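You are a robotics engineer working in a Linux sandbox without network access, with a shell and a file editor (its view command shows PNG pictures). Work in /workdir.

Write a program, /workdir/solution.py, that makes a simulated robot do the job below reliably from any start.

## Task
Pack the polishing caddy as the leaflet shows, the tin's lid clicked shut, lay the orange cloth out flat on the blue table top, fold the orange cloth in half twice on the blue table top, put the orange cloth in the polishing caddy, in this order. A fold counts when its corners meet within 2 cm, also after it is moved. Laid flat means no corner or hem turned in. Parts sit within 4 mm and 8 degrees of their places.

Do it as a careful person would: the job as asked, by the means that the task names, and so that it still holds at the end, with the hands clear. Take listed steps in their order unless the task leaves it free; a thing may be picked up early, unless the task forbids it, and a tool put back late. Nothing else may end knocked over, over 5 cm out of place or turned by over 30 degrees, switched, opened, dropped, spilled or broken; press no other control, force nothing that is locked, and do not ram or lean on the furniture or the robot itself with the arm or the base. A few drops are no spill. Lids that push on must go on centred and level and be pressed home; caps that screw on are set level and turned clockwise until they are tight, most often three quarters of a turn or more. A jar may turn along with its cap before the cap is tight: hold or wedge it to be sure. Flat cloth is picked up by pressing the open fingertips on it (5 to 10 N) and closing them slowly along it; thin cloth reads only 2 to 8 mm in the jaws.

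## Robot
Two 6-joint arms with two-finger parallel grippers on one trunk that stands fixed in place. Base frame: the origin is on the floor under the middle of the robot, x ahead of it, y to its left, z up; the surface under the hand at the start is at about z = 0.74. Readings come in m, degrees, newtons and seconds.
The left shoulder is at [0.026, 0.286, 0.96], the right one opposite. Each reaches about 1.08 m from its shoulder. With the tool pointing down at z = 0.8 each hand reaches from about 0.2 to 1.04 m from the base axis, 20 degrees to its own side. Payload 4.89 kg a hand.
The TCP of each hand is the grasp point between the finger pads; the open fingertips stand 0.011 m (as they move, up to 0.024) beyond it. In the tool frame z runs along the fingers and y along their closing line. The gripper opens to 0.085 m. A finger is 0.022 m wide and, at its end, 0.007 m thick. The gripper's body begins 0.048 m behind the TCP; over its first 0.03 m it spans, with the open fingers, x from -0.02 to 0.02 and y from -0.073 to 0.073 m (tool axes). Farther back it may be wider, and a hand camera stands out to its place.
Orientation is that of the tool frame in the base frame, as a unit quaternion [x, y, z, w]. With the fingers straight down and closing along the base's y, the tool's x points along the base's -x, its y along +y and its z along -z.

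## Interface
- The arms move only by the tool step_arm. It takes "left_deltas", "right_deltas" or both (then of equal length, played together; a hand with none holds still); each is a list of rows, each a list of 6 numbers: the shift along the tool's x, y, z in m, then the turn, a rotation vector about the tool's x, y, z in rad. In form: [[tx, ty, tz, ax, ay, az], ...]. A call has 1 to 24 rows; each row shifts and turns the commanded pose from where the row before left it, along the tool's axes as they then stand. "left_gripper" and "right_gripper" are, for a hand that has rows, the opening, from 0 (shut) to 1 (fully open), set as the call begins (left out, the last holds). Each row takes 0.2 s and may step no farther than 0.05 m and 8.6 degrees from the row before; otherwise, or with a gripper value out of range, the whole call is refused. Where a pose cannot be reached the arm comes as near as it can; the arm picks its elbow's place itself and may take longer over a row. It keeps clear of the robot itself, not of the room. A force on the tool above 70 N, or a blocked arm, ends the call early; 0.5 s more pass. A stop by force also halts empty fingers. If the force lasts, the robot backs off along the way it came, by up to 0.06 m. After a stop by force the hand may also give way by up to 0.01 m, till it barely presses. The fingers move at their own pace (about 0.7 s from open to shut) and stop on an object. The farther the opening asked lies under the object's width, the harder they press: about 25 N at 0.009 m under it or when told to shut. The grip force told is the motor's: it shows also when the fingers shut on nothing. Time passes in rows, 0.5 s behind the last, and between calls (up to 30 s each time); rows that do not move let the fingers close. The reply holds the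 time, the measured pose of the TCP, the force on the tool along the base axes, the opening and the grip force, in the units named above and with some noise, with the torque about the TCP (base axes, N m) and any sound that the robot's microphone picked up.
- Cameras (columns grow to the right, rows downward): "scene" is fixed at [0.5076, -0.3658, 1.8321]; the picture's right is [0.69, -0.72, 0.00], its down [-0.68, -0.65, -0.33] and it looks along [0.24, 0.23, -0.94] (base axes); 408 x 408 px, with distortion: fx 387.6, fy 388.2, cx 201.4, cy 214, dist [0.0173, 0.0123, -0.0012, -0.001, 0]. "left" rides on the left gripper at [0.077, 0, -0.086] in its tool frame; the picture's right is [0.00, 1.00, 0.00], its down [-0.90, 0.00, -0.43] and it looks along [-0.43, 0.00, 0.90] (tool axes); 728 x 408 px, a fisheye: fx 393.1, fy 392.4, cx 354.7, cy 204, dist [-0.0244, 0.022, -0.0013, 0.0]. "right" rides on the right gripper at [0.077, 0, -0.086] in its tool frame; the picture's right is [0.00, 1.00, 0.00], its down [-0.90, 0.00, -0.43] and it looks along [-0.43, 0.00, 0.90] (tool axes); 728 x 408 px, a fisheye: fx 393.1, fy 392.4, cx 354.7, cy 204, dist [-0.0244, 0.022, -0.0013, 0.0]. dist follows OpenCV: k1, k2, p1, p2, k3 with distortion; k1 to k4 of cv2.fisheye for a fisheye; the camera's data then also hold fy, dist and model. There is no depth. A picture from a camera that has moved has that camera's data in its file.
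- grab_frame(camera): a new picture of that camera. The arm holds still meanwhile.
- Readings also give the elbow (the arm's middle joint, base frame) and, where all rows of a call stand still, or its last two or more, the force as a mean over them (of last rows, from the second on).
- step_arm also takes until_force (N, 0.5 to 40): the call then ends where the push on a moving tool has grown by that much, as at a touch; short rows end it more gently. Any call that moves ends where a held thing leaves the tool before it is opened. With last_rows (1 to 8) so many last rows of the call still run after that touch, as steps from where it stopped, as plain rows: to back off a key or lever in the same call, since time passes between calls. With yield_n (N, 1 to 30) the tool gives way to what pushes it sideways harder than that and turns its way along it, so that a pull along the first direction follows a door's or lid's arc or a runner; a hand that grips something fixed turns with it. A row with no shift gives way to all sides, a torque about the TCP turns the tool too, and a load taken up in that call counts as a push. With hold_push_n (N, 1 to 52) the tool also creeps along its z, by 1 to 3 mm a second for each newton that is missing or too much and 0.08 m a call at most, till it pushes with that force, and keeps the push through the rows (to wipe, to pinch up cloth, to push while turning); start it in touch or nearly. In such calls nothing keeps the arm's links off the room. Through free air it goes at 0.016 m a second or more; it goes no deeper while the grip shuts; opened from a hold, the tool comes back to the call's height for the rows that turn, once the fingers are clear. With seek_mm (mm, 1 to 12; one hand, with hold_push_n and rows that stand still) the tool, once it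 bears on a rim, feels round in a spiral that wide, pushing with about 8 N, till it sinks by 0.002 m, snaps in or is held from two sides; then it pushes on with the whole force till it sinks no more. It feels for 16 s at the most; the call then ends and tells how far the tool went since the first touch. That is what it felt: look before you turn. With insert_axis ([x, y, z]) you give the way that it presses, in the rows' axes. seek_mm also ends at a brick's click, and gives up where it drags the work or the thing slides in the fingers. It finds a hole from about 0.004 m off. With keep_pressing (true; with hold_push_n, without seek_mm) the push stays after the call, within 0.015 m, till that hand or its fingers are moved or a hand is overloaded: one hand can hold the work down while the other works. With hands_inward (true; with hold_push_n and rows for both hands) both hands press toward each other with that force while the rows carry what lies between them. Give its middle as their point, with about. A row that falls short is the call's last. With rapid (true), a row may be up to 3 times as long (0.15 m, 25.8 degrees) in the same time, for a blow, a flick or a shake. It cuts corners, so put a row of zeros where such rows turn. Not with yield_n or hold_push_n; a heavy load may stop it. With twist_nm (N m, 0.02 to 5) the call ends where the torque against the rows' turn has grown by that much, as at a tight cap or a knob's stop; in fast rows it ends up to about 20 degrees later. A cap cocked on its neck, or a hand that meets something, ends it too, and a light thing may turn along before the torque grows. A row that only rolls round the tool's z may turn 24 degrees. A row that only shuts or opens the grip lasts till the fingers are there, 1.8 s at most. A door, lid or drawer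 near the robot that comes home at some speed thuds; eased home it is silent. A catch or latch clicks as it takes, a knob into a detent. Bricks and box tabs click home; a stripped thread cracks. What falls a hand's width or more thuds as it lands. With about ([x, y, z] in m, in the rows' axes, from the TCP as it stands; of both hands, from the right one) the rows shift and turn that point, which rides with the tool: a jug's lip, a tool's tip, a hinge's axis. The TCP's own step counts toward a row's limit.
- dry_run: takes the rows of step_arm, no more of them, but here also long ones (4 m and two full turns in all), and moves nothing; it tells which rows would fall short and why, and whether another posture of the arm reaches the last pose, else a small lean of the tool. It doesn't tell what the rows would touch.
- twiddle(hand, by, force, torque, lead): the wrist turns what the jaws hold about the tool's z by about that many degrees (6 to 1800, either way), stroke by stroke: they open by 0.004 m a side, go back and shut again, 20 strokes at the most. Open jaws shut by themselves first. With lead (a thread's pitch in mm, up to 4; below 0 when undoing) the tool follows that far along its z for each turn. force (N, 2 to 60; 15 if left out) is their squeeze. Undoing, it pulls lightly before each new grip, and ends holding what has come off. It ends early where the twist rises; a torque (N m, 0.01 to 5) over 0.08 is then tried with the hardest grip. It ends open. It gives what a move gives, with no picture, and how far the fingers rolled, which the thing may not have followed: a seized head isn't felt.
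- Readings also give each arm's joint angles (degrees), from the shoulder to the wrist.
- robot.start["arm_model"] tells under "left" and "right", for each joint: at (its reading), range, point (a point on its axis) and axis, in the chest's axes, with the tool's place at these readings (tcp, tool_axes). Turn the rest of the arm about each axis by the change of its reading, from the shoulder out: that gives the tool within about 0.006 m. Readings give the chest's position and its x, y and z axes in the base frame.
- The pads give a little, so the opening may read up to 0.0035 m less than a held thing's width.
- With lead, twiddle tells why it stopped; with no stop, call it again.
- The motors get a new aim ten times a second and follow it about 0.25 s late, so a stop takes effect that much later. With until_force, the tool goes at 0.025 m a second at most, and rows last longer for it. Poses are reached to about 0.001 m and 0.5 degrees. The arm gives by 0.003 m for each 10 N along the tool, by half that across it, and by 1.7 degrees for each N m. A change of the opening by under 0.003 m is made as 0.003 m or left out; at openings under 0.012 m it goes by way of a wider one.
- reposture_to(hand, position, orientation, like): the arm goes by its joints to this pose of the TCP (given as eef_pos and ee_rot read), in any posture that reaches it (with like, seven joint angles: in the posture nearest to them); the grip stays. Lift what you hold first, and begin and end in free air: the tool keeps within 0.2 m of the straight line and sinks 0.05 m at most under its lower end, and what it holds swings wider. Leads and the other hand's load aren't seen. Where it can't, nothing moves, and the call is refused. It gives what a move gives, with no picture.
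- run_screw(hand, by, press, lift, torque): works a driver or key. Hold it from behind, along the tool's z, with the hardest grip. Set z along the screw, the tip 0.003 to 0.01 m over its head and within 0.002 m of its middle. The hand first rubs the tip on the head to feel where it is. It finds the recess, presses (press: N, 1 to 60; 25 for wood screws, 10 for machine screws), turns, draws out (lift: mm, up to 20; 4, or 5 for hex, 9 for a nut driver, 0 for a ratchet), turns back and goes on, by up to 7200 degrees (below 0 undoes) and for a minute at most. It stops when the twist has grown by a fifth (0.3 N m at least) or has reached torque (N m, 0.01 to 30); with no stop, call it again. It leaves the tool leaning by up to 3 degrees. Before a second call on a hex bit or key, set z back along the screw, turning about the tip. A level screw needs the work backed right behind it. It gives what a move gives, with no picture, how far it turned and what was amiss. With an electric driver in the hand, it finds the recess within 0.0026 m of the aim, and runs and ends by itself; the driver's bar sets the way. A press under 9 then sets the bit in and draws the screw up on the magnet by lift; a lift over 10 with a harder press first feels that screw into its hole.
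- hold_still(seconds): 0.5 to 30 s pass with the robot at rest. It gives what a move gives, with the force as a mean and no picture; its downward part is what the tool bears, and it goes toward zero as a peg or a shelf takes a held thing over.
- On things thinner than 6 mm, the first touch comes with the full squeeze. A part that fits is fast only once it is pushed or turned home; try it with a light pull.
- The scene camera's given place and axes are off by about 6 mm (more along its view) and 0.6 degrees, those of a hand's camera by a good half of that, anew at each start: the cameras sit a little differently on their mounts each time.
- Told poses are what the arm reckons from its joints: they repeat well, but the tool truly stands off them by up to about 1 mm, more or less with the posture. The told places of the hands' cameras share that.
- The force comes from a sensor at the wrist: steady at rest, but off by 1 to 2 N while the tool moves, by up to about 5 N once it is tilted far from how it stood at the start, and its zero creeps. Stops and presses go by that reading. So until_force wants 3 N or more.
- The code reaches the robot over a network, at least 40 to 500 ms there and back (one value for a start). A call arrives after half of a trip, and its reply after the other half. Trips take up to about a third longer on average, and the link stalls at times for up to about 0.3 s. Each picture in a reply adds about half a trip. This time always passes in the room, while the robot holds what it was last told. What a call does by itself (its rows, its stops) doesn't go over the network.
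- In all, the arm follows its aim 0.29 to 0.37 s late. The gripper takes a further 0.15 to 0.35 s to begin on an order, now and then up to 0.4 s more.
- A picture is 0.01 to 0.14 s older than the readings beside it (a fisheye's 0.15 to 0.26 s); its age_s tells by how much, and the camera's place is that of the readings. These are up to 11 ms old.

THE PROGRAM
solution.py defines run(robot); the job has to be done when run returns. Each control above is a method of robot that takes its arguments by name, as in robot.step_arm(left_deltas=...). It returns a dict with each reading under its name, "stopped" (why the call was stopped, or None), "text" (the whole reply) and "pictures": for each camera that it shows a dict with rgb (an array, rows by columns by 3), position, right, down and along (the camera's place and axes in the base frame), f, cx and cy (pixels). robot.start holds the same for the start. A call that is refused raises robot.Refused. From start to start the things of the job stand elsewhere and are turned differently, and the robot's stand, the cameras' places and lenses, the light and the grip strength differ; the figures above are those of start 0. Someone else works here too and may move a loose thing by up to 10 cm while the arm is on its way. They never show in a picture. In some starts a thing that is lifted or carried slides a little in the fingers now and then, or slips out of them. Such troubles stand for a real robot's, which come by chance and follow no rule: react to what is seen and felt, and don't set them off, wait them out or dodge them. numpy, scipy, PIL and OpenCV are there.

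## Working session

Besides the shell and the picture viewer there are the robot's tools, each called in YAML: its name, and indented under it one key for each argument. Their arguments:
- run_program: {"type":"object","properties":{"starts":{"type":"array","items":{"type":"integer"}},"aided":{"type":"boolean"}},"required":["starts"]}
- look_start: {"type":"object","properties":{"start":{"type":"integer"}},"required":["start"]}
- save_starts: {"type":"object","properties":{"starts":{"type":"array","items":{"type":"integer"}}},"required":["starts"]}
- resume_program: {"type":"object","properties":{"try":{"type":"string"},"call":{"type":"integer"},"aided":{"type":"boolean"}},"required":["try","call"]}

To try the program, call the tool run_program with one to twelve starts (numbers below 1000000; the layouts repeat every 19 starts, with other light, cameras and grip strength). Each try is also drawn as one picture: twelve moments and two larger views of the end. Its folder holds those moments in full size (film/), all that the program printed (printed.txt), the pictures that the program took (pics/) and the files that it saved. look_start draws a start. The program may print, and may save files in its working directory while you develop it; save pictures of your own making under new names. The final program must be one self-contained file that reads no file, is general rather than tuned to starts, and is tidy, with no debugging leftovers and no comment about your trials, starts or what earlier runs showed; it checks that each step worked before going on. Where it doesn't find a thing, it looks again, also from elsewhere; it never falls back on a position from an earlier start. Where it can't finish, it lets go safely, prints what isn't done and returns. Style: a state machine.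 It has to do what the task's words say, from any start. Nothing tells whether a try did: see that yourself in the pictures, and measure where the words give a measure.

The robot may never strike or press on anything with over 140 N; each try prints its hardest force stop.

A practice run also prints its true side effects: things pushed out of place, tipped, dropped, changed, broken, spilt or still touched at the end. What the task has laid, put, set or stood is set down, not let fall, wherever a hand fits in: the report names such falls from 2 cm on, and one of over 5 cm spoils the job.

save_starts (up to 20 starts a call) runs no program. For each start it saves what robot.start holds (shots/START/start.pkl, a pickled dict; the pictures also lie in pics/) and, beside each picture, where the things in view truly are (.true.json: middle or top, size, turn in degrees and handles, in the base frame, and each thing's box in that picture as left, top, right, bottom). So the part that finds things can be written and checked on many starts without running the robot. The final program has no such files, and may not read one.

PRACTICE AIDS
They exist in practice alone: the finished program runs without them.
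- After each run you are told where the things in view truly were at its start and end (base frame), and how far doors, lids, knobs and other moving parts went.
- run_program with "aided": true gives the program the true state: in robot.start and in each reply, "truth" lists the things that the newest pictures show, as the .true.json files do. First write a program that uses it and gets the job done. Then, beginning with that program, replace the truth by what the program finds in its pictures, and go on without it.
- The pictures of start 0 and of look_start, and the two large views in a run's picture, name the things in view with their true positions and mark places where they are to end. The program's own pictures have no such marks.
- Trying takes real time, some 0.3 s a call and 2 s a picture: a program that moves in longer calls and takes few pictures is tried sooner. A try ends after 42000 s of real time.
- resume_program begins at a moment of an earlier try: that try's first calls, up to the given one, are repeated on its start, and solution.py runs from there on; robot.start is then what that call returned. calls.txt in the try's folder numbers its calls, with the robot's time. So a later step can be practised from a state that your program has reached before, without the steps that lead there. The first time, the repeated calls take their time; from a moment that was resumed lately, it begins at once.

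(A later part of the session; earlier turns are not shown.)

```bash
cd /workdir; cat src/folding.py
```

```text
# ---------------------------------------------------------------- the cloth's shapes and the hands' paths

SHEET, STRIP, PACKET = range(3)   # the cloth after no, one and two folds
SIZES = {SHEET: (CLOTH, CLOTH, 0.016), STRIP: (CLOTH, CLOTH / 2, 0.028), PACKET: (CLOTH / 2, CLOTH / 2, 0.036)}
BEARING, TILT = 84, 55            # how a hand comes along the table's edge to what hangs over it
OFF_EDGE, DIP = 0.0175, 0.031     # how far before that edge its fingertips are, and how far they first dip
Clamp = namedtuple("Clamp", "tip middle diagonal length roll")      # where and how the packet's open corner is held


def sides(corners):
    return np.roll(corners, -1, 0) - corners


def has_shape(cloth, shape):
    """Whether the outline is a rectangle of the size that the cloth has after that many folds."""
    length, width, slack = SIZES[shape]
    errors = np.r_[np.sort(norm(sides(cloth.corners))) - [width, width, length, length],
                   norm(cloth.corners[:2] - cloth.corners[2:]) - np.hypot(length, width)]
    return abs(errors).max() < slack and abs(cloth.area - length * width) < slack * (length + width)


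def hems(corners):
    """The sides of an outline that look most like a whole hem: as long as one, and square at both ends."""
    runs = sides(corners)
    ways = runs / norm(runs)[:, None]
    slant = abs((ways * np.roll(ways, 1, 0)).sum(1))
    cost = abs(norm(runs) - CLOTH) / 0.03 + 3 * (slant + np.roll(slant, -1)) + 2 * (corners + runs / 2)[:, 0]
    return [(corners[k], corners[k] + runs[k]) for k in np.argsort(cost) if cost[k] < cost.min() + 1]


def strip_ends(corners):
    """The near end and the far end of the strip, each from right to left."""
    return [end[np.argsort(end[:, 1])] for end in np.split(corners[np.argsort(corners[:, 0])], 2)]


def lay_curve(length, drag, rest, count):
    """How a hand lays down cloth that hangs this long: the share still to go, the distance from the end, the height."""
    return [(s, drag * s ** 3 + length * s ** 2, rest + (length + 0.004 - rest) * s) for s in np.linspace(1, 0, count)]


def slanted(tip, bearing, tilt, yaw):
    """The shut fingertips at tip, pointing along bearing and tilted that far from straight down."""
    return pose_at(tip, yaw, toward(bearing) * tilt, TIP)


def tip_of(pose):
    return placed(Z * TIP, pose)


def pointing(pose):
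    return unit(flat(axes(pose)[:, 2]))


def parted(pose, opening):
    """The pose at which the lower fingertip, at this opening, stands where it does in the shut pose."""
    _, line, along = axes(pose).T
    return shifted(pose, line * np.sign(line[2]) * opening / 2 + along * (TIP - tip_reach(opening)))


def dipped(poses, opening, back=0.0):
    """Open hands with the lower finger under the level of the table top, and this far back from the cloth."""
    return {h: shifted(parted(pose, opening), -Z * DIP - pointing(pose) * back) for h, pose in poses.items()}


def page_turn(edge, near, far, last_tilt):
    """Waypoints on which both hands carry the strip's overhanging end over to its far end."""
    along, waypoints = unit((far - near).sum(0)), [{} for _ in range(25)]
    across = np.cross(Z, along)
    for hand, side, corner, goal in zip(("right", "left"), (1, -1), near, far):
        start = np.array([edge - OFF_EDGE, corner[1] + side * 0.018, TABLE + 0.008])
        inset = start - corner + along * 0.009 + across * 0.003 * (side > 0)
        end = at(goal - along * (inset @ along) + across * (inset @ across), TABLE + 0.014)
        for waypoint, t in zip(waypoints, np.linspace(0, 1, len(waypoints))):
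            bearing = side * (BEARING + (180 - 2 * BEARING) * t)
            tip = start + (end - start) * (0.25 * (1 - np.cos(np.pi * t)) + 0.5 * t) + Z * 0.11 * abs(np.sin(np.pi * t)) ** 0.8
            waypoint[hand] = slanted(tip, bearing, TILT + (last_tilt - TILT) * t, bearing + 90 - side * 180 * t)
    return waypoints


def dangling(clamp, tip, angle, bend, tilt):
    """The waypoint of the hand that holds the packet's corner, turned by angle and bent down along the diagonal."""
    yaw = BEARING + clamp.roll
    frame = turn(angle) @ spin(np.cross(Z, clamp.diagonal) * bend) @ axes(slanted(tip, BEARING, tilt, yaw))
    return {"right": pose_of(tip, frame, yaw + angle, TIP)}


class Pinches:
    """Two pinches on the cloth that move as if they sat on one bar."""

    def __init__(self, poses):
        self.middle = at(np.mean([tip_of(pose) for pose in poses.values()], 0), TABLE + 0.002)
        self.places = {h: (flat(tip_of(pose) - self.middle), pose[3]) for h, pose in poses.items()}

    def at(self, middle, angle=0.0, lean=(0.0, 0.0), left_lean=None):
        leans = {"right": lean, "left": lean if left_lean is None else left_lean}
        return {h: pose_at(middle + turn(angle) @ place, yaw + angle, leans[h], TIP) for h, (place, yaw) in self.places.items()}


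# ---------------------------------------------------------------- folding

class Folding(Worker):
    """The steps that lay the cloth flat, fold it twice and put it in the tray."""

    def __init__(self, robot):
        super().__init__(robot)
        self.shape = None         # the shape that the cloth was last given
        self.open_corner = None   # where the packet's four free corners lie
        self.clamp = self.angle = None
        self.spreads = 0

    # -------- planning

    def roomiest(self, options, waypoints_of, opening, *but):
        """The first option whose waypoints have room to spare, or else the one with the most room."""
        best = (-np.inf, None)
        for option in options:
            room = self.margin(waypoints_of(option), opening, *but)
            if room > 0.012:
                return option
            best = max(best, (room, option), key=lambda pair: pair[0])
        if best[0] < -0.01:
            raise Trouble("there is no room to handle the cloth")
        return best[1]

    def leftmost(self, farthest):
        """The y up to which other things take up the table, as far out as this x."""
        posts = self.scene.posts("cloth")
        posts = posts[posts[:, 0] < farthest]
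        return np.max(posts[:, 1] + posts[:, 2], initial=-0.5)

    def lay_path(self, clamp, angle, first_tilt, last_tilt):
        """Waypoints that lay the hanging packet along a diagonal of the tray."""
        way = turn(angle) @ clamp.diagonal
        end = on_caddy(self.scene.caddy, [0, TRAY, TABLE]) + turn(angle) @ flat(clamp.tip - clamp.middle) + way * 0.006
        return [dangling(clamp, end + way * ahead + Z * height, angle, 15 * share, last_tilt + (first_tilt - last_tilt) * share)
                for share, ahead, height in lay_curve(clamp.length, 0.035, 0.022, 16)]

    def plan_lay(self, clamps):
        """Of the ways to hold the packet and the tray's four corners, the handiest."""
        def cost(option):
            clamp, angle, _, last_tilt = option
            return abs(angle + 45) + 5 * (40 - last_tilt) + 20 * (clamp.roll > 0)

        angles = wrap(self.scene.caddy[2] + np.arange(45, 360, 90) - heading(clamps[0].diagonal) + 70) - 70
        options = [(clamp, angle, *tilts) for clamp, angle, tilts in product(clamps, angles, ((55, 40), (40, 25), (40, 12)))]
        return self.roomiest(sorted(options, key=cost), lambda option: self.lay_path(*option)[::3], 0.022, "caddy")

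    # -------- handling

    def pinch(self, points, line, yaw, opening, force):
        """Presses both hands' open fingertips on the cloth, shuts them along the line and lifts a little."""
        arms, yaw = self.arms, yaw + wrap(heading(line) - 90 - yaw, 180)
        poses = {h: pose_at(at(point, TABLE + 0.005), yaw, back=tip_reach(opening)) for h, point in points.items()}
        self.hop({h: shifted(pose, Z * 0.02) for h, pose in poses.items()}, opening)
        zero = np.mean([arms.force(h)[2] for h in HANDS])
        arms.go(poses, step=0.01)
        arms.stay(HANDS, 4, hold_push_n=force + float(np.clip(zero, -2, 2)))
        arms.nudge(HANDS, Z * (TIP - tip_reach(opening)) / 2, grip=0)
        arms.stay(HANDS, 2)
        pinches = Pinches({h: np.r_[arms.measured(h)[:3], poses[h][3:]] for h in HANDS})
        arms.nudge(HANDS, Z * 0.03, step=0.015)
        arms.rest()
        self.check_hold(*HANDS)
        return pinches

    def check_hold(self, *hands):
        if min(self.arms.width(h) for h in hands) < 0.001:
            raise Trouble("the fingers did not get the cloth")

    def release(self, inward, away):
        """Opens the pinches toward the cloth, so that the outer fingers stay where they are, and backs away."""
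        arms = self.arms
        lines = {h: axes(arms.aim[h])[:, 1] * np.sign(axes(arms.aim[h])[:, 1] @ inward) for h in HANDS}
        arms.move(*[{h: shifted(arms.aim[h], lines[h] * 0.005 * k) for h in HANDS} for k in (1, 2, 3, 3, 3)], grip=0.03)
        arms.go(*[{h: shifted(arms.aim[h], Z * up - inward * out) for h in HANDS}
                  for out, up in ((away, 0.02), (away + 0.01, 0.08))], step=0.015)

    def slide(self, poses, opening, **options):
        """Presses the left fingertips lightly on the cloth at the first pose and takes it along through the others."""
        arms = self.arms
        self.hop({"left": shifted(poses[0], Z * 0.025)}, opening)
        arms.go({"left": shifted(poses[0], Z * 0.012)})
        arms.rest()
        push = float(max(1.0, 4 + arms.force("left")[2]))
        arms.move({"left": shifted(poses[0], -Z * 0.006)}, until_force=3, step=0.004)
        arms.stay(["left"], 2, hold_push_n=push)
        level = arms.aim["left"][2] - poses[0][2]
        arms.go(*[{"left": shifted(pose, Z * level)} for pose in poses[1:] + poses[-1:]], hold_push_n=push, **options)
        arms.nudge(["left"], Z * 0.06, step=0.02)

    def clamp_overhang(self, poses, opening):
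        """Slips the lower fingers under cloth that hangs over the table's edge, lifts it and shuts the upper ones on it."""
        arms = self.arms
        self.hop(dipped(poses, opening, 0.045), opening)
        arms.go(dipped(poses, opening), step=0.012)
        arms.go({h: parted(pose, opening) for h, pose in poses.items()}, step=0.008)
        for width in (0.042, 0.026, 0.013, 0.0):
            arms.go({h: parted(pose, max(width, 0.003)) for h, pose in poses.items()}, grip=width)
        arms.stay(poses, 2)
        self.check_hold(*poses)

    def unclamp(self, hands, opening):
        self.arms.move(*[{h: parted(self.arms.aim[h], opening) for h in hands}] * 2, grip=opening)

    # -------- states

    def inspect_cloth(self, middle=None, height=0.46, yaw=0):
        """Looks at the cloth and names the step that its shape and place call for."""
        scene = self.scene
        cloth = self.view_cloth(scene.cloth.corners.mean(0) if middle is None else middle, height, yaw)
        if scene.in_tray(cloth.corners.mean(0), 0.0):
            return "check_all"
        if has_shape(cloth, SHEET):
            self.shape = SHEET
            return "fold_once"
        if self.shape is None or not has_shape(cloth, self.shape):
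            return "spread"
        if self.shape == STRIP:
            near, far = strip_ends(cloth.corners)
            ready = abs(scene.edge - 0.02 - near[:, 0].mean()) < 0.011 and abs(heading((far - near).sum(0))) < 4
            return "fold_again" if ready else "pull_strip"
        self.open_corner = cloth.corners[np.argmin(norm(cloth.corners - self.open_corner))]
        askew = wrap(heading(self.open_corner - cloth.corners.mean(0)) + 150)
        return "take_packet" if abs(scene.edge - 0.03 - self.open_corner[0]) < 0.011 and abs(askew) < 22 else "swing_packet"

    def spread(self):
        """Takes both ends of a hem, lets the cloth hang from them and lays it out, far side first."""
        arms, scene, choices = self.arms, self.scene, hems(self.scene.cloth.corners)
        if self.spreads >= 5:
            return None
        hem, self.shape = choices[self.spreads % len(choices)], None
        self.spreads += 1
        inward = np.cross(Z, unit(hem[1] - hem[0]))
        right, left = sorted(hem, key=lambda corner: corner[1] + 0.2 * corner[0])
        along, length = unit(left - right), CLOTH - 0.036
        points = {"right": right + along * 0.015 + inward * 0.012, "left": left - along * 0.015 + inward * 0.012}
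        pinches, angle = self.pinch(points, inward, 0, 0.04, 6), wrap(90 - heading(along))
        x = max(scene.edge + 0.03, 0.45) + 0.032
        end = np.array([x, max(0.08, self.leftmost(x + 0.34) + 0.2), TABLE])
        up = at(np.minimum(pinches.middle + inward * 0.07, [0.66, 1, 1]), TABLE + 0.27)
        hang = end + (X + Z) * (length + 0.03)
        arms.go(*[pinches.at(up + (hang - up) * t, angle * (0.15 + 0.85 * t), X * 28 * t) for t in np.linspace(0, 1, 13)], step=0.03)
        self.check_hold(*HANDS)
        arms.go(*[pinches.at(end + X * ahead + Z * height, angle, X * 28)
                  for _, ahead, height in lay_curve(length, 0.03, 0.008, 18)], step=0.035)
        self.release(X, 0.03)
        return self.inspect_cloth(end + X * 0.13)

    def fold_once(self):
        """Lifts the cloth by its middle line, so that the halves hang together, and lays it down as a strip."""
        arms, scene, corners = self.arms, self.scene, self.scene.cloth.corners
        a, b, c, d = np.roll(corners, -np.argmin(corners @ (X + Y)), 0)
        along, length = unit(c + d - a - b), CLOTH / 2 - 0.025
        across = np.cross(along, Z)
        points = {"right": (a + b) / 2 + along * 0.015 - across * 0.004, "left": (c + d) / 2 - along * 0.015 - across * 0.006}
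        pinches, angle = self.pinch(points, across, 90, 0.05, 8), -heading(along)
        x = max(scene.edge + 0.03, 0.40) + 0.16
        end = np.array([x, max(0.04, self.leftmost(x + 0.2) + 0.13) - 0.042 + length, TABLE])
        arms.go(pinches.at(pinches.middle + Z * (length + 0.04)), step=0.025)
        arms.go(pinches.at(end - Y * (length + 0.06) + Z * (length + 0.035), angle, -Y * 16), step=0.025)
        arms.rest()
        self.check_hold(*HANDS)
        arms.go(*[pinches.at(end - Y * ahead + Z * height, angle, -Y * (33 - 17 * share), -Y * (55 - 39 * share))
                  for share, ahead, height in lay_curve(length, 0.04, 0.012, 14)], step=0.025)
        self.release(-Y, 0.01)
        self.shape = STRIP
        return self.inspect_cloth(end - Y * 0.06, 0.34, 90)

    def pull_strip(self):
        """Slides the strip till its near end hangs over the table's edge, where both hands have room."""
        edge, (near, far) = self.scene.edge, strip_ends(self.scene.cloth.corners)
        along = unit((far - near).sum(0))

        def turning(lane):
            return page_turn(edge, *strip_ends(rectangle(edge - 0.02, edge - 0.02 + CLOTH, lane, lane + CLOTH / 2, TABLE)), 50)[::2]

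        lane = self.roomiest(max(0.13, 0.56 - edge) + np.arange(0, 0.121, 0.02), turning, 0.018)
        goal = np.array([edge + 0.13, lane + CLOTH / 4, TABLE + 0.003])
        self.slide([pose_at(at(near.mean(0) + along * 0.15, goal[2]), heading(along), back=tip_reach(FULL)),
                    pose_at(goal, back=tip_reach(FULL))], FULL, step=0.012)
        return self.inspect_cloth(goal, 0.34, 90)

    def fold_again(self):
        """Clamps both plies of the overhanging end from either side and turns it over like a page."""
        arms, edge, (near, far) = self.arms, self.scene.edge, strip_ends(self.scene.cloth.corners)
        tilt = self.roomiest((50, 45, 40), lambda tilt: page_turn(edge, near, far, tilt)[::2], 0.018)
        first, *rest = page_turn(edge, near, far, tilt)
        self.clamp_overhang(first, 0.066)
        arms.go(*rest, angle=8.5)
        self.unclamp(HANDS, 0.018)
        arms.go({h: shifted(arms.aim[h], -pointing(arms.aim[h]) * 0.042) for h in HANDS}, step=0.012)
        arms.nudge(HANDS, Z * 0.09)
        self.shape, self.open_corner = PACKET, far[0]
        return self.inspect_cloth(far.mean(0) - X * CLOTH / 4, 0.34, 90)

    def swing_packet(self):
        """With one fingertip, turns the packet and brings its open corner over the table's edge."""
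        edge, corner = self.scene.edge, self.open_corner
        out = unit(corner - self.scene.cloth.corners.mean(0))
        angle, pivot = wrap(-150 - heading(out)), corner - out * 0.15
        finger = at(corner - out * max(0.052, 1.2 * (edge + 0.01 - corner[0])), TABLE + 0.005)
        turned = pivot + turn(angle) @ (corner - pivot)
        shift = X * (edge - 0.03 - turned[0]) + Y * max(0.0, max(0.15, 0.58 - edge) - turned[1])
        yaw = wrap(heading(out) + 90 + angle / 2, 180) - angle / 2
        self.slide([pose_at(pivot + turn(angle * t) @ (finger - pivot) + shift * t ** 3, yaw + angle * t, back=TIP)
                    for t in np.linspace(0, 1, 19)], 0.0, angle=8.5)
        self.open_corner = turned + shift
        return self.inspect_cloth(self.open_corner - toward(-150) * 0.11, 0.34, 0)

    def take_packet(self):
        """Clamps all four free corners at once and lifts the packet by them."""
        arms, corner = self.arms, self.open_corner
        diagonal = unit(self.scene.cloth.corners.mean(0) - corner)
        tip, middle = np.array([self.scene.edge - OFF_EDGE, corner[1] + 0.014, TABLE + 0.006]), corner + diagonal * 0.111
        length = (middle - tip) @ diagonal + 0.111
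        clamp = self.plan_lay([Clamp(tip, middle, diagonal, length, roll) for roll in (-90, 90)])[0]
        tilt = self.roomiest((55, 50, 45), lambda tilt: [dipped(dangling(clamp, tip, 0, 0, tilt), 0.068, 0.045)], 0.068)
        self.park("left")
        self.clamp_overhang(dangling(clamp, tip, 0, 0, tilt), 0.068)
        arms.go(*[dangling(clamp, tip + diagonal * length * 0.7 * t * t + Z * (length + 0.06) * t, 0, 15 * t, tilt + (TILT - tilt) * t)
                  for t in np.linspace(0, 1, 10)[1:]])
        self.check_hold("right")
        self.clamp, self.angle = clamp, 0.0
        return "carry_packet"

    def carry_packet(self):
        """Carries the packet over the tray; the other hand then looks whether the caddy is still there."""
        arms, scene, clamp = self.arms, self.scene, self.clamp
        plan = self.plan_lay([clamp])
        angle, tilt, z = plan[1] - self.angle, plan[2], TABLE + clamp.length + 0.13
        start, end = at(tip_of(arms.aim["right"]), z), at(tip_of(self.lay_path(*plan)[0]["right"]), z)
        middle = np.minimum((start + end) / 2, [0.68, 1, 2])
        arms.go(*[dangling(clamp, (1 - t) ** 2 * start + 2 * t * (1 - t) * middle + t * t * (end + unit(middle - end) * 0.03),
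                           self.angle + angle * t, 15, TILT + (tilt - TILT) * t - 25 * np.sin(np.pi * t) * (abs(angle) > 100))
                  for t in np.linspace(0, 1, 12)])
        self.angle, before = plan[1], scene.caddy
        for yaw in (-90, -60):
            self.hop({"left": overlook(before, 0.55, yaw, 35)})
            view = self.look("left")
            view.hide(placed(hand_points(0.0), arms.aim["right"]))
            view.hide_colour("cloth")
            if scene.update_caddy([view]):
                break
        self.park("left")
        return "lay_packet" if norm((scene.caddy - before) * [1, 1, 0.002]) < 0.012 else "carry_packet"

    def lay_packet(self):
        """Lays the packet in the tray, and draws the lower finger out along the diagonal."""
        arms, plan = self.arms, self.plan_lay([self.clamp])
        if abs(plan[1] - self.angle) > 20:
            return "carry_packet"
        first, *rest = self.lay_path(*plan)
        arms.go({"right": shifted(first["right"], Z * 0.035)})
        arms.rest()
        self.check_hold("right")
        arms.go(first, *rest, step=0.025)
        self.unclamp(["right"], 0.022)
        arms.nudge(["right"], Z * 0.012 - turn(plan[1]) @ self.clamp.diagonal * 0.028, step=0.008)
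        pose = arms.aim["right"]
        arms.go({"right": np.r_[pose[:3] + Z * 0.08, pose[3], pose[4:] * 0.6]}, step=0.02)
        return "check_all"
```

```bash
cd /workdir; cat src/job.py; echo ------; cat dev/hook.py; echo ------; cat dev/e14.py; echo -----; cat dev/off.py; echo ----; cat dev/sim.py; cat tmp/sub.py
```

```text
# ---------------------------------------------------------------- the whole job

MOST_STEPS, MOST_TROUBLES = 90, 10


class Job(Packing, Folding):
    """The state machine: each state is a method that returns the name of the next one, or None at the end."""

    def __init__(self, robot):
        super().__init__(robot)
        self.troubles, self.stowed = 0, False

    def let_everything_go(self):
        """Lowers what the hands hold till it rests, opens them and takes them up."""
        arms = self.arms
        for hand in HANDS:
            if self.grip is not None and hand == self.plan.hand or 0.001 < arms.width(hand) < 0.012:
                arms.nudge([hand], Z * min(0.0, TABLE + 0.012 - tip_of(arms.aim[hand])[2]), until_force=4, step=0.02)
        self.grip = None
        for hand in HANDS:
            arms.stay([hand], grip=min(FULL, arms.width(hand) + 0.025))
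        for hand in HANDS:
            arms.move({hand: raised(arms.aim[hand], CRUISE)}, step=0.025)

    def recover(self):
        """Frees the hands after a step has failed, so that the work can go on from a new look at the table."""
        self.arms.rest()
        if self.grip is not None and not self.still_holding():
            self.scene.parts.pop(self.name)
            self.grip = None
        if self.grip is not None and self.troubles % 3:
            return "set_down"
        self.let_everything_go()
        return "survey"

    def check_all(self):
        """Looks into the caddy, from more sides if need be, to see that everything is in its place."""
        scene, views, seen = self.scene, [], {TIN}
        self.park("left")
        for yaw in (0, 70, -70):
            self.hop({"right": overlook(scene.caddy, 0.34, yaw)})
            views.append(self.look("right"))
            bare = copy(views[-1])
            bare.hide_colour("cloth")
            scene.update_caddy([bare])
            seen |= {name for name in PARTS if name not in seen and self.seated(views[-1], name)}
            cloth = find_cloth(views, scene.caddy)
            self.stowed = bool(cloth and has_shape(cloth, PACKET) and scene.in_tray(cloth.corners, 0.012))
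            if self.stowed and len(seen) == len(PARTS):
                break
        scene.packed = [name for name in scene.packed if name in seen]
        return None

    def undone(self):
        tasks = {f"the {name} is not in its place": name in self.scene.packed for name in PARTS}
        tasks.update({"the cloth is not laid flat": self.shape is not None, "the cloth is not folded twice": self.shape == PACKET,
                      "the cloth does not lie folded in the caddy": self.stowed})
        return [task for task, done in tasks.items() if not done]

    def run(self):
        state = "survey"
        for _ in range(MOST_STEPS):
            try:
                state = getattr(self, state)()
            except Exception as trouble:
                print(f"{state} failed: {trouble}")
                state, self.troubles = "recover", self.troubles + 1
            if state is None or self.troubles > MOST_TROUBLES:
                break
        try:
            if state is not None:
                self.let_everything_go()
            self.park(*HANDS)
        except (Trouble, self.robot.Refused) as trouble:
            print(f"The hands are not parked: {trouble}")
        print("Not done: " + "; ".join(self.undone()) + "." if self.undone() else "The job is done.")


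def run(robot):
    Job(robot).run()
------


import pickle, traceback, time, sys
_f=open('log.txt','w')
def _r(x):
    if isinstance(x,np.ndarray): return np.round(x,4).tolist()
    if isinstance(x,(float,np.floating)): return round(float(x),4)
    return x
def log(*a): print(*map(_r,a),file=_f,flush=True)
def mm(v): return np.round(np.asarray(v)*1000,1).tolist()
def things(r): return {x['name']+('_top' if 'top' in x else ''):x for x in (r.get('truth') or [])}
class Spy:
    def __init__(s,robot): s.r=robot; s.start=robot.start; s.Refused=robot.Refused; s.n=0; s.last=robot.start; s.T=things(robot.start); s.calls=0; s.job=None; s.state=''
    def who(s):
        f=sys._getframe(2)
        while f.f_code.co_name in('move','go','stay','nudge','rest','look','<lambda>','<listcomp>','<dictcomp>','note','step_arm','hold_still'): f=f.f_back
        return f.f_code.co_name
    def note(s,L,k,hs):
        s.last=L; s.calls+=1; s.T.update(things(L))
        if L['clock']>LIMIT: log('!! TIME LIMIT'); raise KeyboardInterrupt
        notes=[l[:200] for l in L['text'].split('\n') if l and not l.startswith(('left_','right_','clock','chest','stops so','hardest')) and 'joints allow' not in l and 'mean' not in l]
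        if hs or notes: log(f'#{s.calls} t{L["clock"]}',s.who(),hs and len(k[hs[0]+'_deltas']),{a:(round(float(v),2) if isinstance(v,float) else v) for a,v in k.items() if 'deltas' not in a and 'axis' not in a},*[f"{h[0]} {L[h+'_eef_pos']} F{L[h+'_ft_force']} w{L[h+'_width']}" for h in hs],*notes)
        if hs and s.state in CLOTHY and 'orange cloth' in s.T: s.cloth('  c')
        return L
    def cloth(s,tag):
        c=s.T['orange cloth']; C=np.array(c['own_corners'])
        log(tag,'own',np.round(C*1000).astype(int).tolist(),'open',c['lies_open'],'top',c['top_z'],'gap',int(1000*max(norm(a-b) for a in C for b in C)))
    def step_arm(s,**k): return s.note(s.r.step_arm(**k),k,[h for h in HANDS if h+'_deltas' in k])
    def hold_still(s,**k): return s.note(s.r.hold_still(**k),k,[])
    def grab_frame(s,camera):
        r=s.r.grab_frame(camera=camera); s.calls+=1; s.T.update(things(r))
        d=dict(r['pictures'][camera]); d['truth']=things(r); d['all']=dict(s.T); d['reading']={k:v for k,v in s.last.items() if k not in('pictures','truth','text','arm_model')}
        d.update(s.job.cameras.get(camera,{}))
        name=f'p{s.n:02d}_{s.state}_{camera[0]}'; cv2.imwrite(name+'.png',np.asarray(d.pop('rgb'))[...,::-1]); pickle.dump(d,open(name+'.pkl','wb')); s.n+=1
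        log(f'#{s.calls} pic',name)
        return r
CLOTHY=('fold_again','swing_packet','take_packet','lay_packet')
def report(J,spy):
    S,T=J.scene,spy.T
    if S.caddy is not None and 'polishing caddy' in T:
        K=T['polishing caddy']; log('   caddy',S.caddy,'err',mm(S.caddy[:2]-K['centre'][:2]),wrap(S.caddy[2]-K['yaw']))
        for n in PARTS:
            if n in S.parts and n in T and (n==J.name or spy.state in('survey','check_all')) and not(spy.state!='check_all' and spy.state.endswith(('cloth','spread','once','strip','again','packet'))):
                p=held_place(J.arms.measured(J.plan.hand),J.grip) if n==J.name and J.grip is not None else S.parts[n]
                log('   ',n,T[n]['centre'],'tilt',T[n].get('tilt'),'err',mm(p.origin+p.frame[:,2]*PARTS[n].height/2-T[n]['centre']),'off seat',mm(T[n]['centre']-seat(np.array([*K['centre'][:2],K['yaw']]),n)-Z*PARTS[n].height/2) if spy.state.startswith(('check','insert','press')) else '')
    if spy.state in('survey','fetch') and J.plan: log('   plan',*J.plan)
    if S.cloth and spy.state not in('fetch','set_down','insert','check_seat','press_lid'):
        log('   seen',np.round(S.cloth.corners[:,:2]*1000).astype(int).tolist(),'area',S.cloth.area,'edge',S.edge,'shape',J.shape)
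        if 'orange cloth' in T:
            O=np.array(T['orange cloth']['corners'])[:,:2]; log('   err',[mm(c-O[np.argmin(norm(O-c))]) for c in S.cloth.corners[:,:2]]); spy.cloth('   CLOTH')
def _wrap(name):
    f=getattr(Job,name)
    def g(J,*a,**k):
        spy=J.robot
        if a or k: return f(J,*a,**k)
        spy.job=J; spy.state=name; log('==',name,J.name if name in('set_down','insert','check_seat') else '','call',spy.calls); t=time.process_time()
        try: out=f(J)
        except Exception as e:
            log('!! TROUBLE',repr(e) if isinstance(e,Trouble) else traceback.format_exc()[-900:]); raise
        finally:
            try: report(J,spy)
            except Exception: log('report',traceback.format_exc()[-300:])
        log('   ->',out,'cpu',round(time.process_time()-t,1))
        return None if out in STOP_AT else out
    setattr(Job,name,g)
STOP_AT=(); LIMIT=900
for _n in 'survey fetch set_down insert check_seat press_lid inspect_cloth spread fold_once pull_strip fold_again swing_packet take_packet carry_packet lay_packet check_all recover'.split(): _wrap(_n)
def _logged(cls,name,fmt):
    f=getattr(cls,name)
    def g(*a,**k):
        out=f(*a,**k); log('   .',name,*fmt(a,out)); return out
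    setattr(cls,name,g)
_logged(Job,'lower',lambda a,o:[mm(o)])
_logged(Job,'seen_grip',lambda a,o:[mm(o[:3]),o[3]])
_logged(Job,'seated',lambda a,o:[a[2],o])
_logged(Job,'margin',lambda a,o:[o])
_logged(Job,'plan_lay',lambda a,o:[o[0].roll,*o[1:]])
_logged(Scene,'update_caddy',lambda a,o:[o,a[0].caddy])
def run(robot):
    try: Job(Spy(robot)).run()
    except KeyboardInterrupt: print('time limit')
------

LIMIT=420
_insert=Job.insert
def lid_trial(J,kind,goal,yaw,err):
    arms=J.arms; way=toward(yaw); g=J.grip; rim=goal+turn(yaw)@flat(err)/1000+Z*0.0105
    P=lambda ahead,up,tilt,side=0:{'right':carrying(g,rim+(way*ahead+toward(yaw+90)*side+Z*up)/1000,yaw,g[3]+tilt)}
    if kind=='A':
        arms.go(P(0,4,0),step=0.015); arms.move(P(0,-16,0),until_force=4,step=0.003)
        first=arms.measured('right')[2]-P(0,-10.5,0)['right'][2]
        if first>0.004: arms.stay(['right'],3,hold_push_n=10,insert_axis=(-axes(arms.aim['right'])[2]).tolist())
        log('   first',mm(first))
    else:
        if kind[0]=='B':
            t,d,o,z={'B':(5,3,1.5,0.5),'B2':(7,4,2,0.5),'B3':(5,3,1.5,2)}[kind]
            arms.go(P(-d,5,t),step=0.015)
            arms.go(P(-d,-z,t),P(-d,-z,t),P(o,-z-.5,t),P(o,-z-.5,t),P(o,-z-2.5,0),P(o,-z-2.5,0),step=0.002,angle=2)
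            arms.move(P(0.5,-16,0),until_force=5,step=0.003)
        else:
            arms.go(P(0,4,0),step=0.015)
            arms.go(P(0,-1,0),*[P(r*np.cos(a),-1-2*k/16,0,r*np.sin(a)) for k in range(1,17) for r,a in [(min(2.5,k*.35),k*np.pi/4)]],step=0.003)
            arms.move(P(0,-16,0),until_force=5,step=0.003)
    return arms.measured('right')[2]-P(0,-10.5,0)['right'][2]
def insert(J):
    if J.name!=LID: return _insert(J)
    arms=J.arms; spy=J.robot; spy.state='insert'; log('== lidtest')
    _,pose=J.best_put('right',J.grip,seat(J.scene.caddy,LID),arms.aim['right'][3]/2)
    if pose is None: return 'set_down'
    yaw=pose[3]; lean0=J.grip[3]; hover=lambda p:arms.reach['right'].nearest(shifted(p,Z*0.045+toward(yaw)*0.035*max(0,1-lean0/25)))
    J.carry(hover(pose))
    rng=np.random.default_rng(int(pose[0]*1e5)); goal=None; n=0
    kinds=['B','A','B2','C','B3','B']; rng.shuffle(kinds)
    while True:
        if goal is None:
            kind,err='B',(0,0); arms.go({'right':hover(pose)},step=0.02)
            p=J.aim_at_seat(yaw)
            if p is None: return 'insert'
            pose=p; goal=held_place(p,J.grip).origin; tag='vision'
        else:
            kind=kinds[n%6]; n+=1; tag='test'
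            err=np.round(toward(rng.integers(8)*45)[:2]*rng.choice([.5,1,1.5] if kind=='A' else [1,1.5,2,2.5]),1)
        high=lid_trial(J,kind,goal,yaw,err); T=spy.T
        log('TRIAL',tag,kind,list(map(float,err)),'high',mm(high),'tilt',T[LID]['tilt'],'lid-tin',mm(np.subtract(T[LID]['centre'],T[TIN]['centre'])),'F',arms.force('right'),'caddy',T['polishing caddy']['centre'][:2],'lean',round(lean0))
        if high<0.004 and T[LID]['tilt']<3:
            goal=at(held_place(arms.measured('right'),J.grip).origin,seat(J.scene.caddy,LID)[2]+0.0015)
            if J.scene is not None: goal=at(goal,0.7695)
            arms.stay(['right'],grip=0.064); arms.rest()
            p=grasp(LID,Fit(goal,np.eye(3),0,0),yaw,lean0); arms.go({'right':p}); arms.stay(['right'],grip=0.044)
            J.grip=grip_of(p,Fit(goal,np.eye(3),0,0)); goal=at(goal,seat(J.scene.caddy,LID)[2])
            arms.nudge(['right'],Z*0.014,step=0.007)
        else:
            arms.nudge(['right'],Z*0.014,step=0.007); goal=None
Job.insert=insert
-----
import sys,glob,pickle,time,os; sys.path[:0]=['/workdir','/workdir/dev']
from data import load
from mont import mont
for _f in('motion','pack','vision','finders'):
    if os.path.exists(f'/workdir/src/{_f}.py'): exec(compile(open(f'/workdir/src/{_f}.py').read(),f'/workdir/src/{_f}.py','exec'))
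np.set_printoptions(suppress=True,precision=2,linewidth=200)
_G={}
def gains(f):
    k=os.path.dirname(f),f[-5]
    if k not in _G:
        _G[k]=np.ones(3); vs=[view(g) for g in sorted(glob.glob(f'{k[0]}/p0?_survey_{k[1]}.png'))]
        if vs: _G[k]=balance(vs)
    return _G[k]
def view(f,mount=np.zeros(6),hide=True):
    d=load(f); h={'l':'left','r':'right'}[f[-5]]; r=d['reading']
    v=View(d,d.get('mount',mount),d.get('gains',gains(f))); v.T=d['truth']; v.all=d['all']; v.name=f; v.pose=pose_of(r[h+'_eef_pos'],Rotation.from_quat(r[h+'_ee_rot']).as_matrix(),0); v.width=r[h+'_width']
    if hide: v.hide_fingers(v.pose,v.width)
    return v
S17=(0,1,2,3,4,5,7,10,11,12,14,17)
M=pickle.load(open('/workdir/tmp/mounts.pkl','rb')) if os.path.exists('/workdir/tmp/mounts.pkl') else {}
def views(run,s,pat,hide=True):
    return [view(f,M.get((s,f[-5]),np.zeros(6)),hide) for f in sorted(glob.glob(f'/workdir/runs/{run}_start{s}/{pat}.png')) if f[-5]!='s']
def img(v): return (v.rgb*255).astype(np.uint8).copy()
def draw(v,im,pieces,o,f,col=(255,0,255),k=1):
    for c,p,w in contours(v,pieces,o,f):
        for q in v.pixels(o+p@f.T): cv2.circle(im,tuple(np.round((q+.5)*k-.5).astype(int).tolist()),0 if k<3 else 1,col,-1)
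def crop(v,pieces,o,f,k=4,half=55,centre=None):
    im=cv2.resize(img(v),None,fx=k,fy=k,interpolation=cv2.INTER_CUBIC); draw(v,im,pieces,o,f,(0,255,0),k)
    c=(v.pixels(o+f@np.vstack([p.points for p in pieces]).mean(0))*k).astype(int)+half*k; im=np.pad(im,((half*k,)*2,(half*k,)*2,(0,0)))
    return im[c[1]-half*k:c[1]+half*k,c[0]-half*k:c[0]+half*k]
----
"""Kinematic world with perception stubbed by the truth: catches Python errors and planning dead ends."""
import sys,pickle,os,time; sys.path.insert(0,'/workdir'); os.chdir('/workdir')
from tools_tab import truth
for _f in 'motion pack vision finders scene packing folding job'.split(): exec(compile(open(f'/workdir/src/{_f}.py').read(),f'/workdir/src/{_f}.py','exec'))
class World:
    class Refused(Exception): pass
    def __init__(s,n):
        os.chdir('/workdir'); s.start=pickle.load(open(f'shots/{n}/start.pkl','rb')); T=s.T=truth(n); os.chdir('/workdir/tmp')
        s.st=dict(s.start); s.t=0; s.held={}; s.reach={h:Reach(s.start,h) for h in HANDS}; s.yaw={h:0 for h in HANDS}; s.least=(1,); s.pics=0
        s.parts={k:Fit(np.array(T[k]['centre'])-Z*PARTS[k].height/2,np.eye(3),1,99) for k in PARTS}
        for k,p in s.parts.items(): p.origin[2]=TABLE
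        K=T['polishing caddy']; s.caddy=np.array([*K['centre'][:2],K['yaw']]); s.edge=T['blue table top_top']['top'][0]-0.4
        s.cloth=np.array(T['orange cloth']['corners']); s.cloth[:,2]=TABLE+0.003
    def pose(s,h):
        p=pose_of(s.st[h+'_eef_pos'],Rotation.from_quat(s.st[h+'_ee_rot']).as_matrix(),s.yaw[h]); s.yaw[h]=p[3]; return p
    def step_arm(s,**k):
        s.st=dict(s.st); n=0; s.st['stopped']=None; s.st['text']=''
        import json; json.dumps(k)
        for h in HANDS:
            if h+'_deltas' not in k: continue
            p=np.array(s.st[h+'_eef_pos']); Q=Rotation.from_quat(s.st[h+'_ee_rot']); rows=k[h+'_deltas']; n=len(rows); assert 1<=n<=24
            if h+'_gripper' in k:
                w=k[h+'_gripper']*FULL
                if h in s.held and w>PARTS[s.held[h][0]].width: 
                    name=s.held.pop(h)[0]
                if h not in s.held:
                    for name,f in s.parts.items():
                        if name==s.job.name and s.state=='fetch' and norm(f.origin-p)<0.07 and w<PARTS[name].width<s.st[h+'_width']: s.held[h]=(name,Q.inv().apply(f.origin-p),Q.as_matrix().T@f.frame)
                s.st[h+'_width']=PARTS[s.held[h][0]].width if h in s.held else max(w,0.0024*(s.state in('spread','fold_once','fold_again','take_packet')))
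            for r in rows:
                assert norm(np.array(r[:3]))<=0.05 and np.degrees(norm(np.array(r[3:])))<=8.6,r
                p=p+Q.apply(r[:3]); Q=Q*Rotation.from_rotvec(r[3:]); s.st[h+'_eef_pos']=p; s.st[h+'_ee_rot']=Q.as_quat()
                s.least=min(s.least,(round(s.reach[h].spare(s.pose(h)),3),s.state,h))
                if h in s.held:
                    name,o,f=s.held[h]; foot=p+Q.apply(o); floor=seat(s.caddy,name)[2] if norm(flat(foot-seat(s.caddy,name)))<0.003 else TABLE
                    if 'until_force' in k and foot[2]<floor: p[2]+=floor-foot[2]; foot[2]=floor; s.st['stopped']='force'
                    s.parts[name]=Fit(foot,Q.as_matrix()@f,1,99)
                    if s.st['stopped']: break
        if k.get('hold_push_n',0)>40: s.st['text']='heard: snap'
        s.t+=n*0.2+0.8; s.st['clock']=round(s.t,1)
        return s.st
    def grab_frame(s,camera): s.pics+=1; s.t+=0.5; return {'pictures':s.start['pictures'],'text':'','stopped':None}
    def hold_still(s,seconds): s.t+=0.8; s.st=dict(s.st,text='',stopped=None); return s.st
calibrate=lambda v:np.zeros(6)
find_edge=lambda v:W.edge
def find_leaflet(v,e):
    L=W.T.get('caddy leaflet')
    return np.vstack([as_posts(outline(rectangle(-.21,.21,-d,d,z),0.03)@turn(L['yaw']).T+flat(L['centre']),0.01) for d,z in((.09,.80),(.06,.89),(.03,1.0))]) if L else np.zeros((0,4))
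fit_caddy=find_caddy=lambda *a:Fit(at(W.caddy,TABLE),turn(W.caddy[2]),1,99)
refit=find_part=lambda v,name,*a:W.parts[name]
fit=lambda v,p,o,f,*a:Fit(o,f,1,99)
def find_cloth(v,m,*a):
    z=TABLE+0.003; h=CLOTH/2; box=lambda c,a,b,w=0:rectangle(-a,a,-b,b,0)@turn(w).T+at(c,z); st=W.state; J=W.job
    if st=='spread': W.cloth=box(m,h,h)
    if st in('fold_once','pull_strip'): W.cloth=box(m,h,h/2)
    if st=='fold_again': W.cloth=box(m,h/2,h/2)
    if st=='swing_packet': W.cloth=box(m,h/2,h/2,-150+135)
    if st=='check_all': W.cloth=box(on_caddy(W.caddy,[0,TRAY,0]),h/2,h/2,W.caddy[2])
    return Cloth(W.cloth,cv2.contourArea(W.cloth[:,:2].astype(np.float32)),True)
_m=Job.margin
def margin(J,*a):
    r=_m(J,*a); W.trace.append('%.0f'%(r*1000)); return r
Job.margin=margin
def play(n,setup=None):
    global W
    W=World(n); J=W.job=Job(W); state='survey'; W.trace=[]
    if setup: setup(W)
    for _ in range(60):
        W.state=state; t=time.process_time(); nxt=getattr(J,state)(); dt=time.process_time()-t
        W.trace.append(state[:6]+(J.plan.hand[0].upper()+'%d'%lean_of(J.plan.pick) if state=='fetch' and nxt!='inspect_cloth' else '')+('(%.1fs)'%dt if dt>1 else '')+('[%d,%d,%d]'%(J.clamp.roll,J.angle,J.plan_lay([J.clamp])[3]) if state=='lay_packet' else '')); state=nxt
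        if state is None: break
    print(n,'edge %.2f'%W.edge,'t',round(W.t),'pics',W.pics,W.least,J.undone(),' '.join(t for t in W.trace if not t.startswith(('check_','insert','press','survey')) or '(' in t))
if __name__=='__main__':
    for n in map(int,sys.argv[1:]):
        try: play(n)
        except Exception:
            import traceback; print(n,W.trace,traceback.format_exc()[-700:])
def sub(f,a,b,n=1):
    f='/workdir/'+(f if '/' in f else f'src/{f}.py'); s=open(f).read(); assert s.count(a)>=1,(f,a); open(f,'w').write(s.replace(a,b) if n==0 else s.replace(a,b,n))
```

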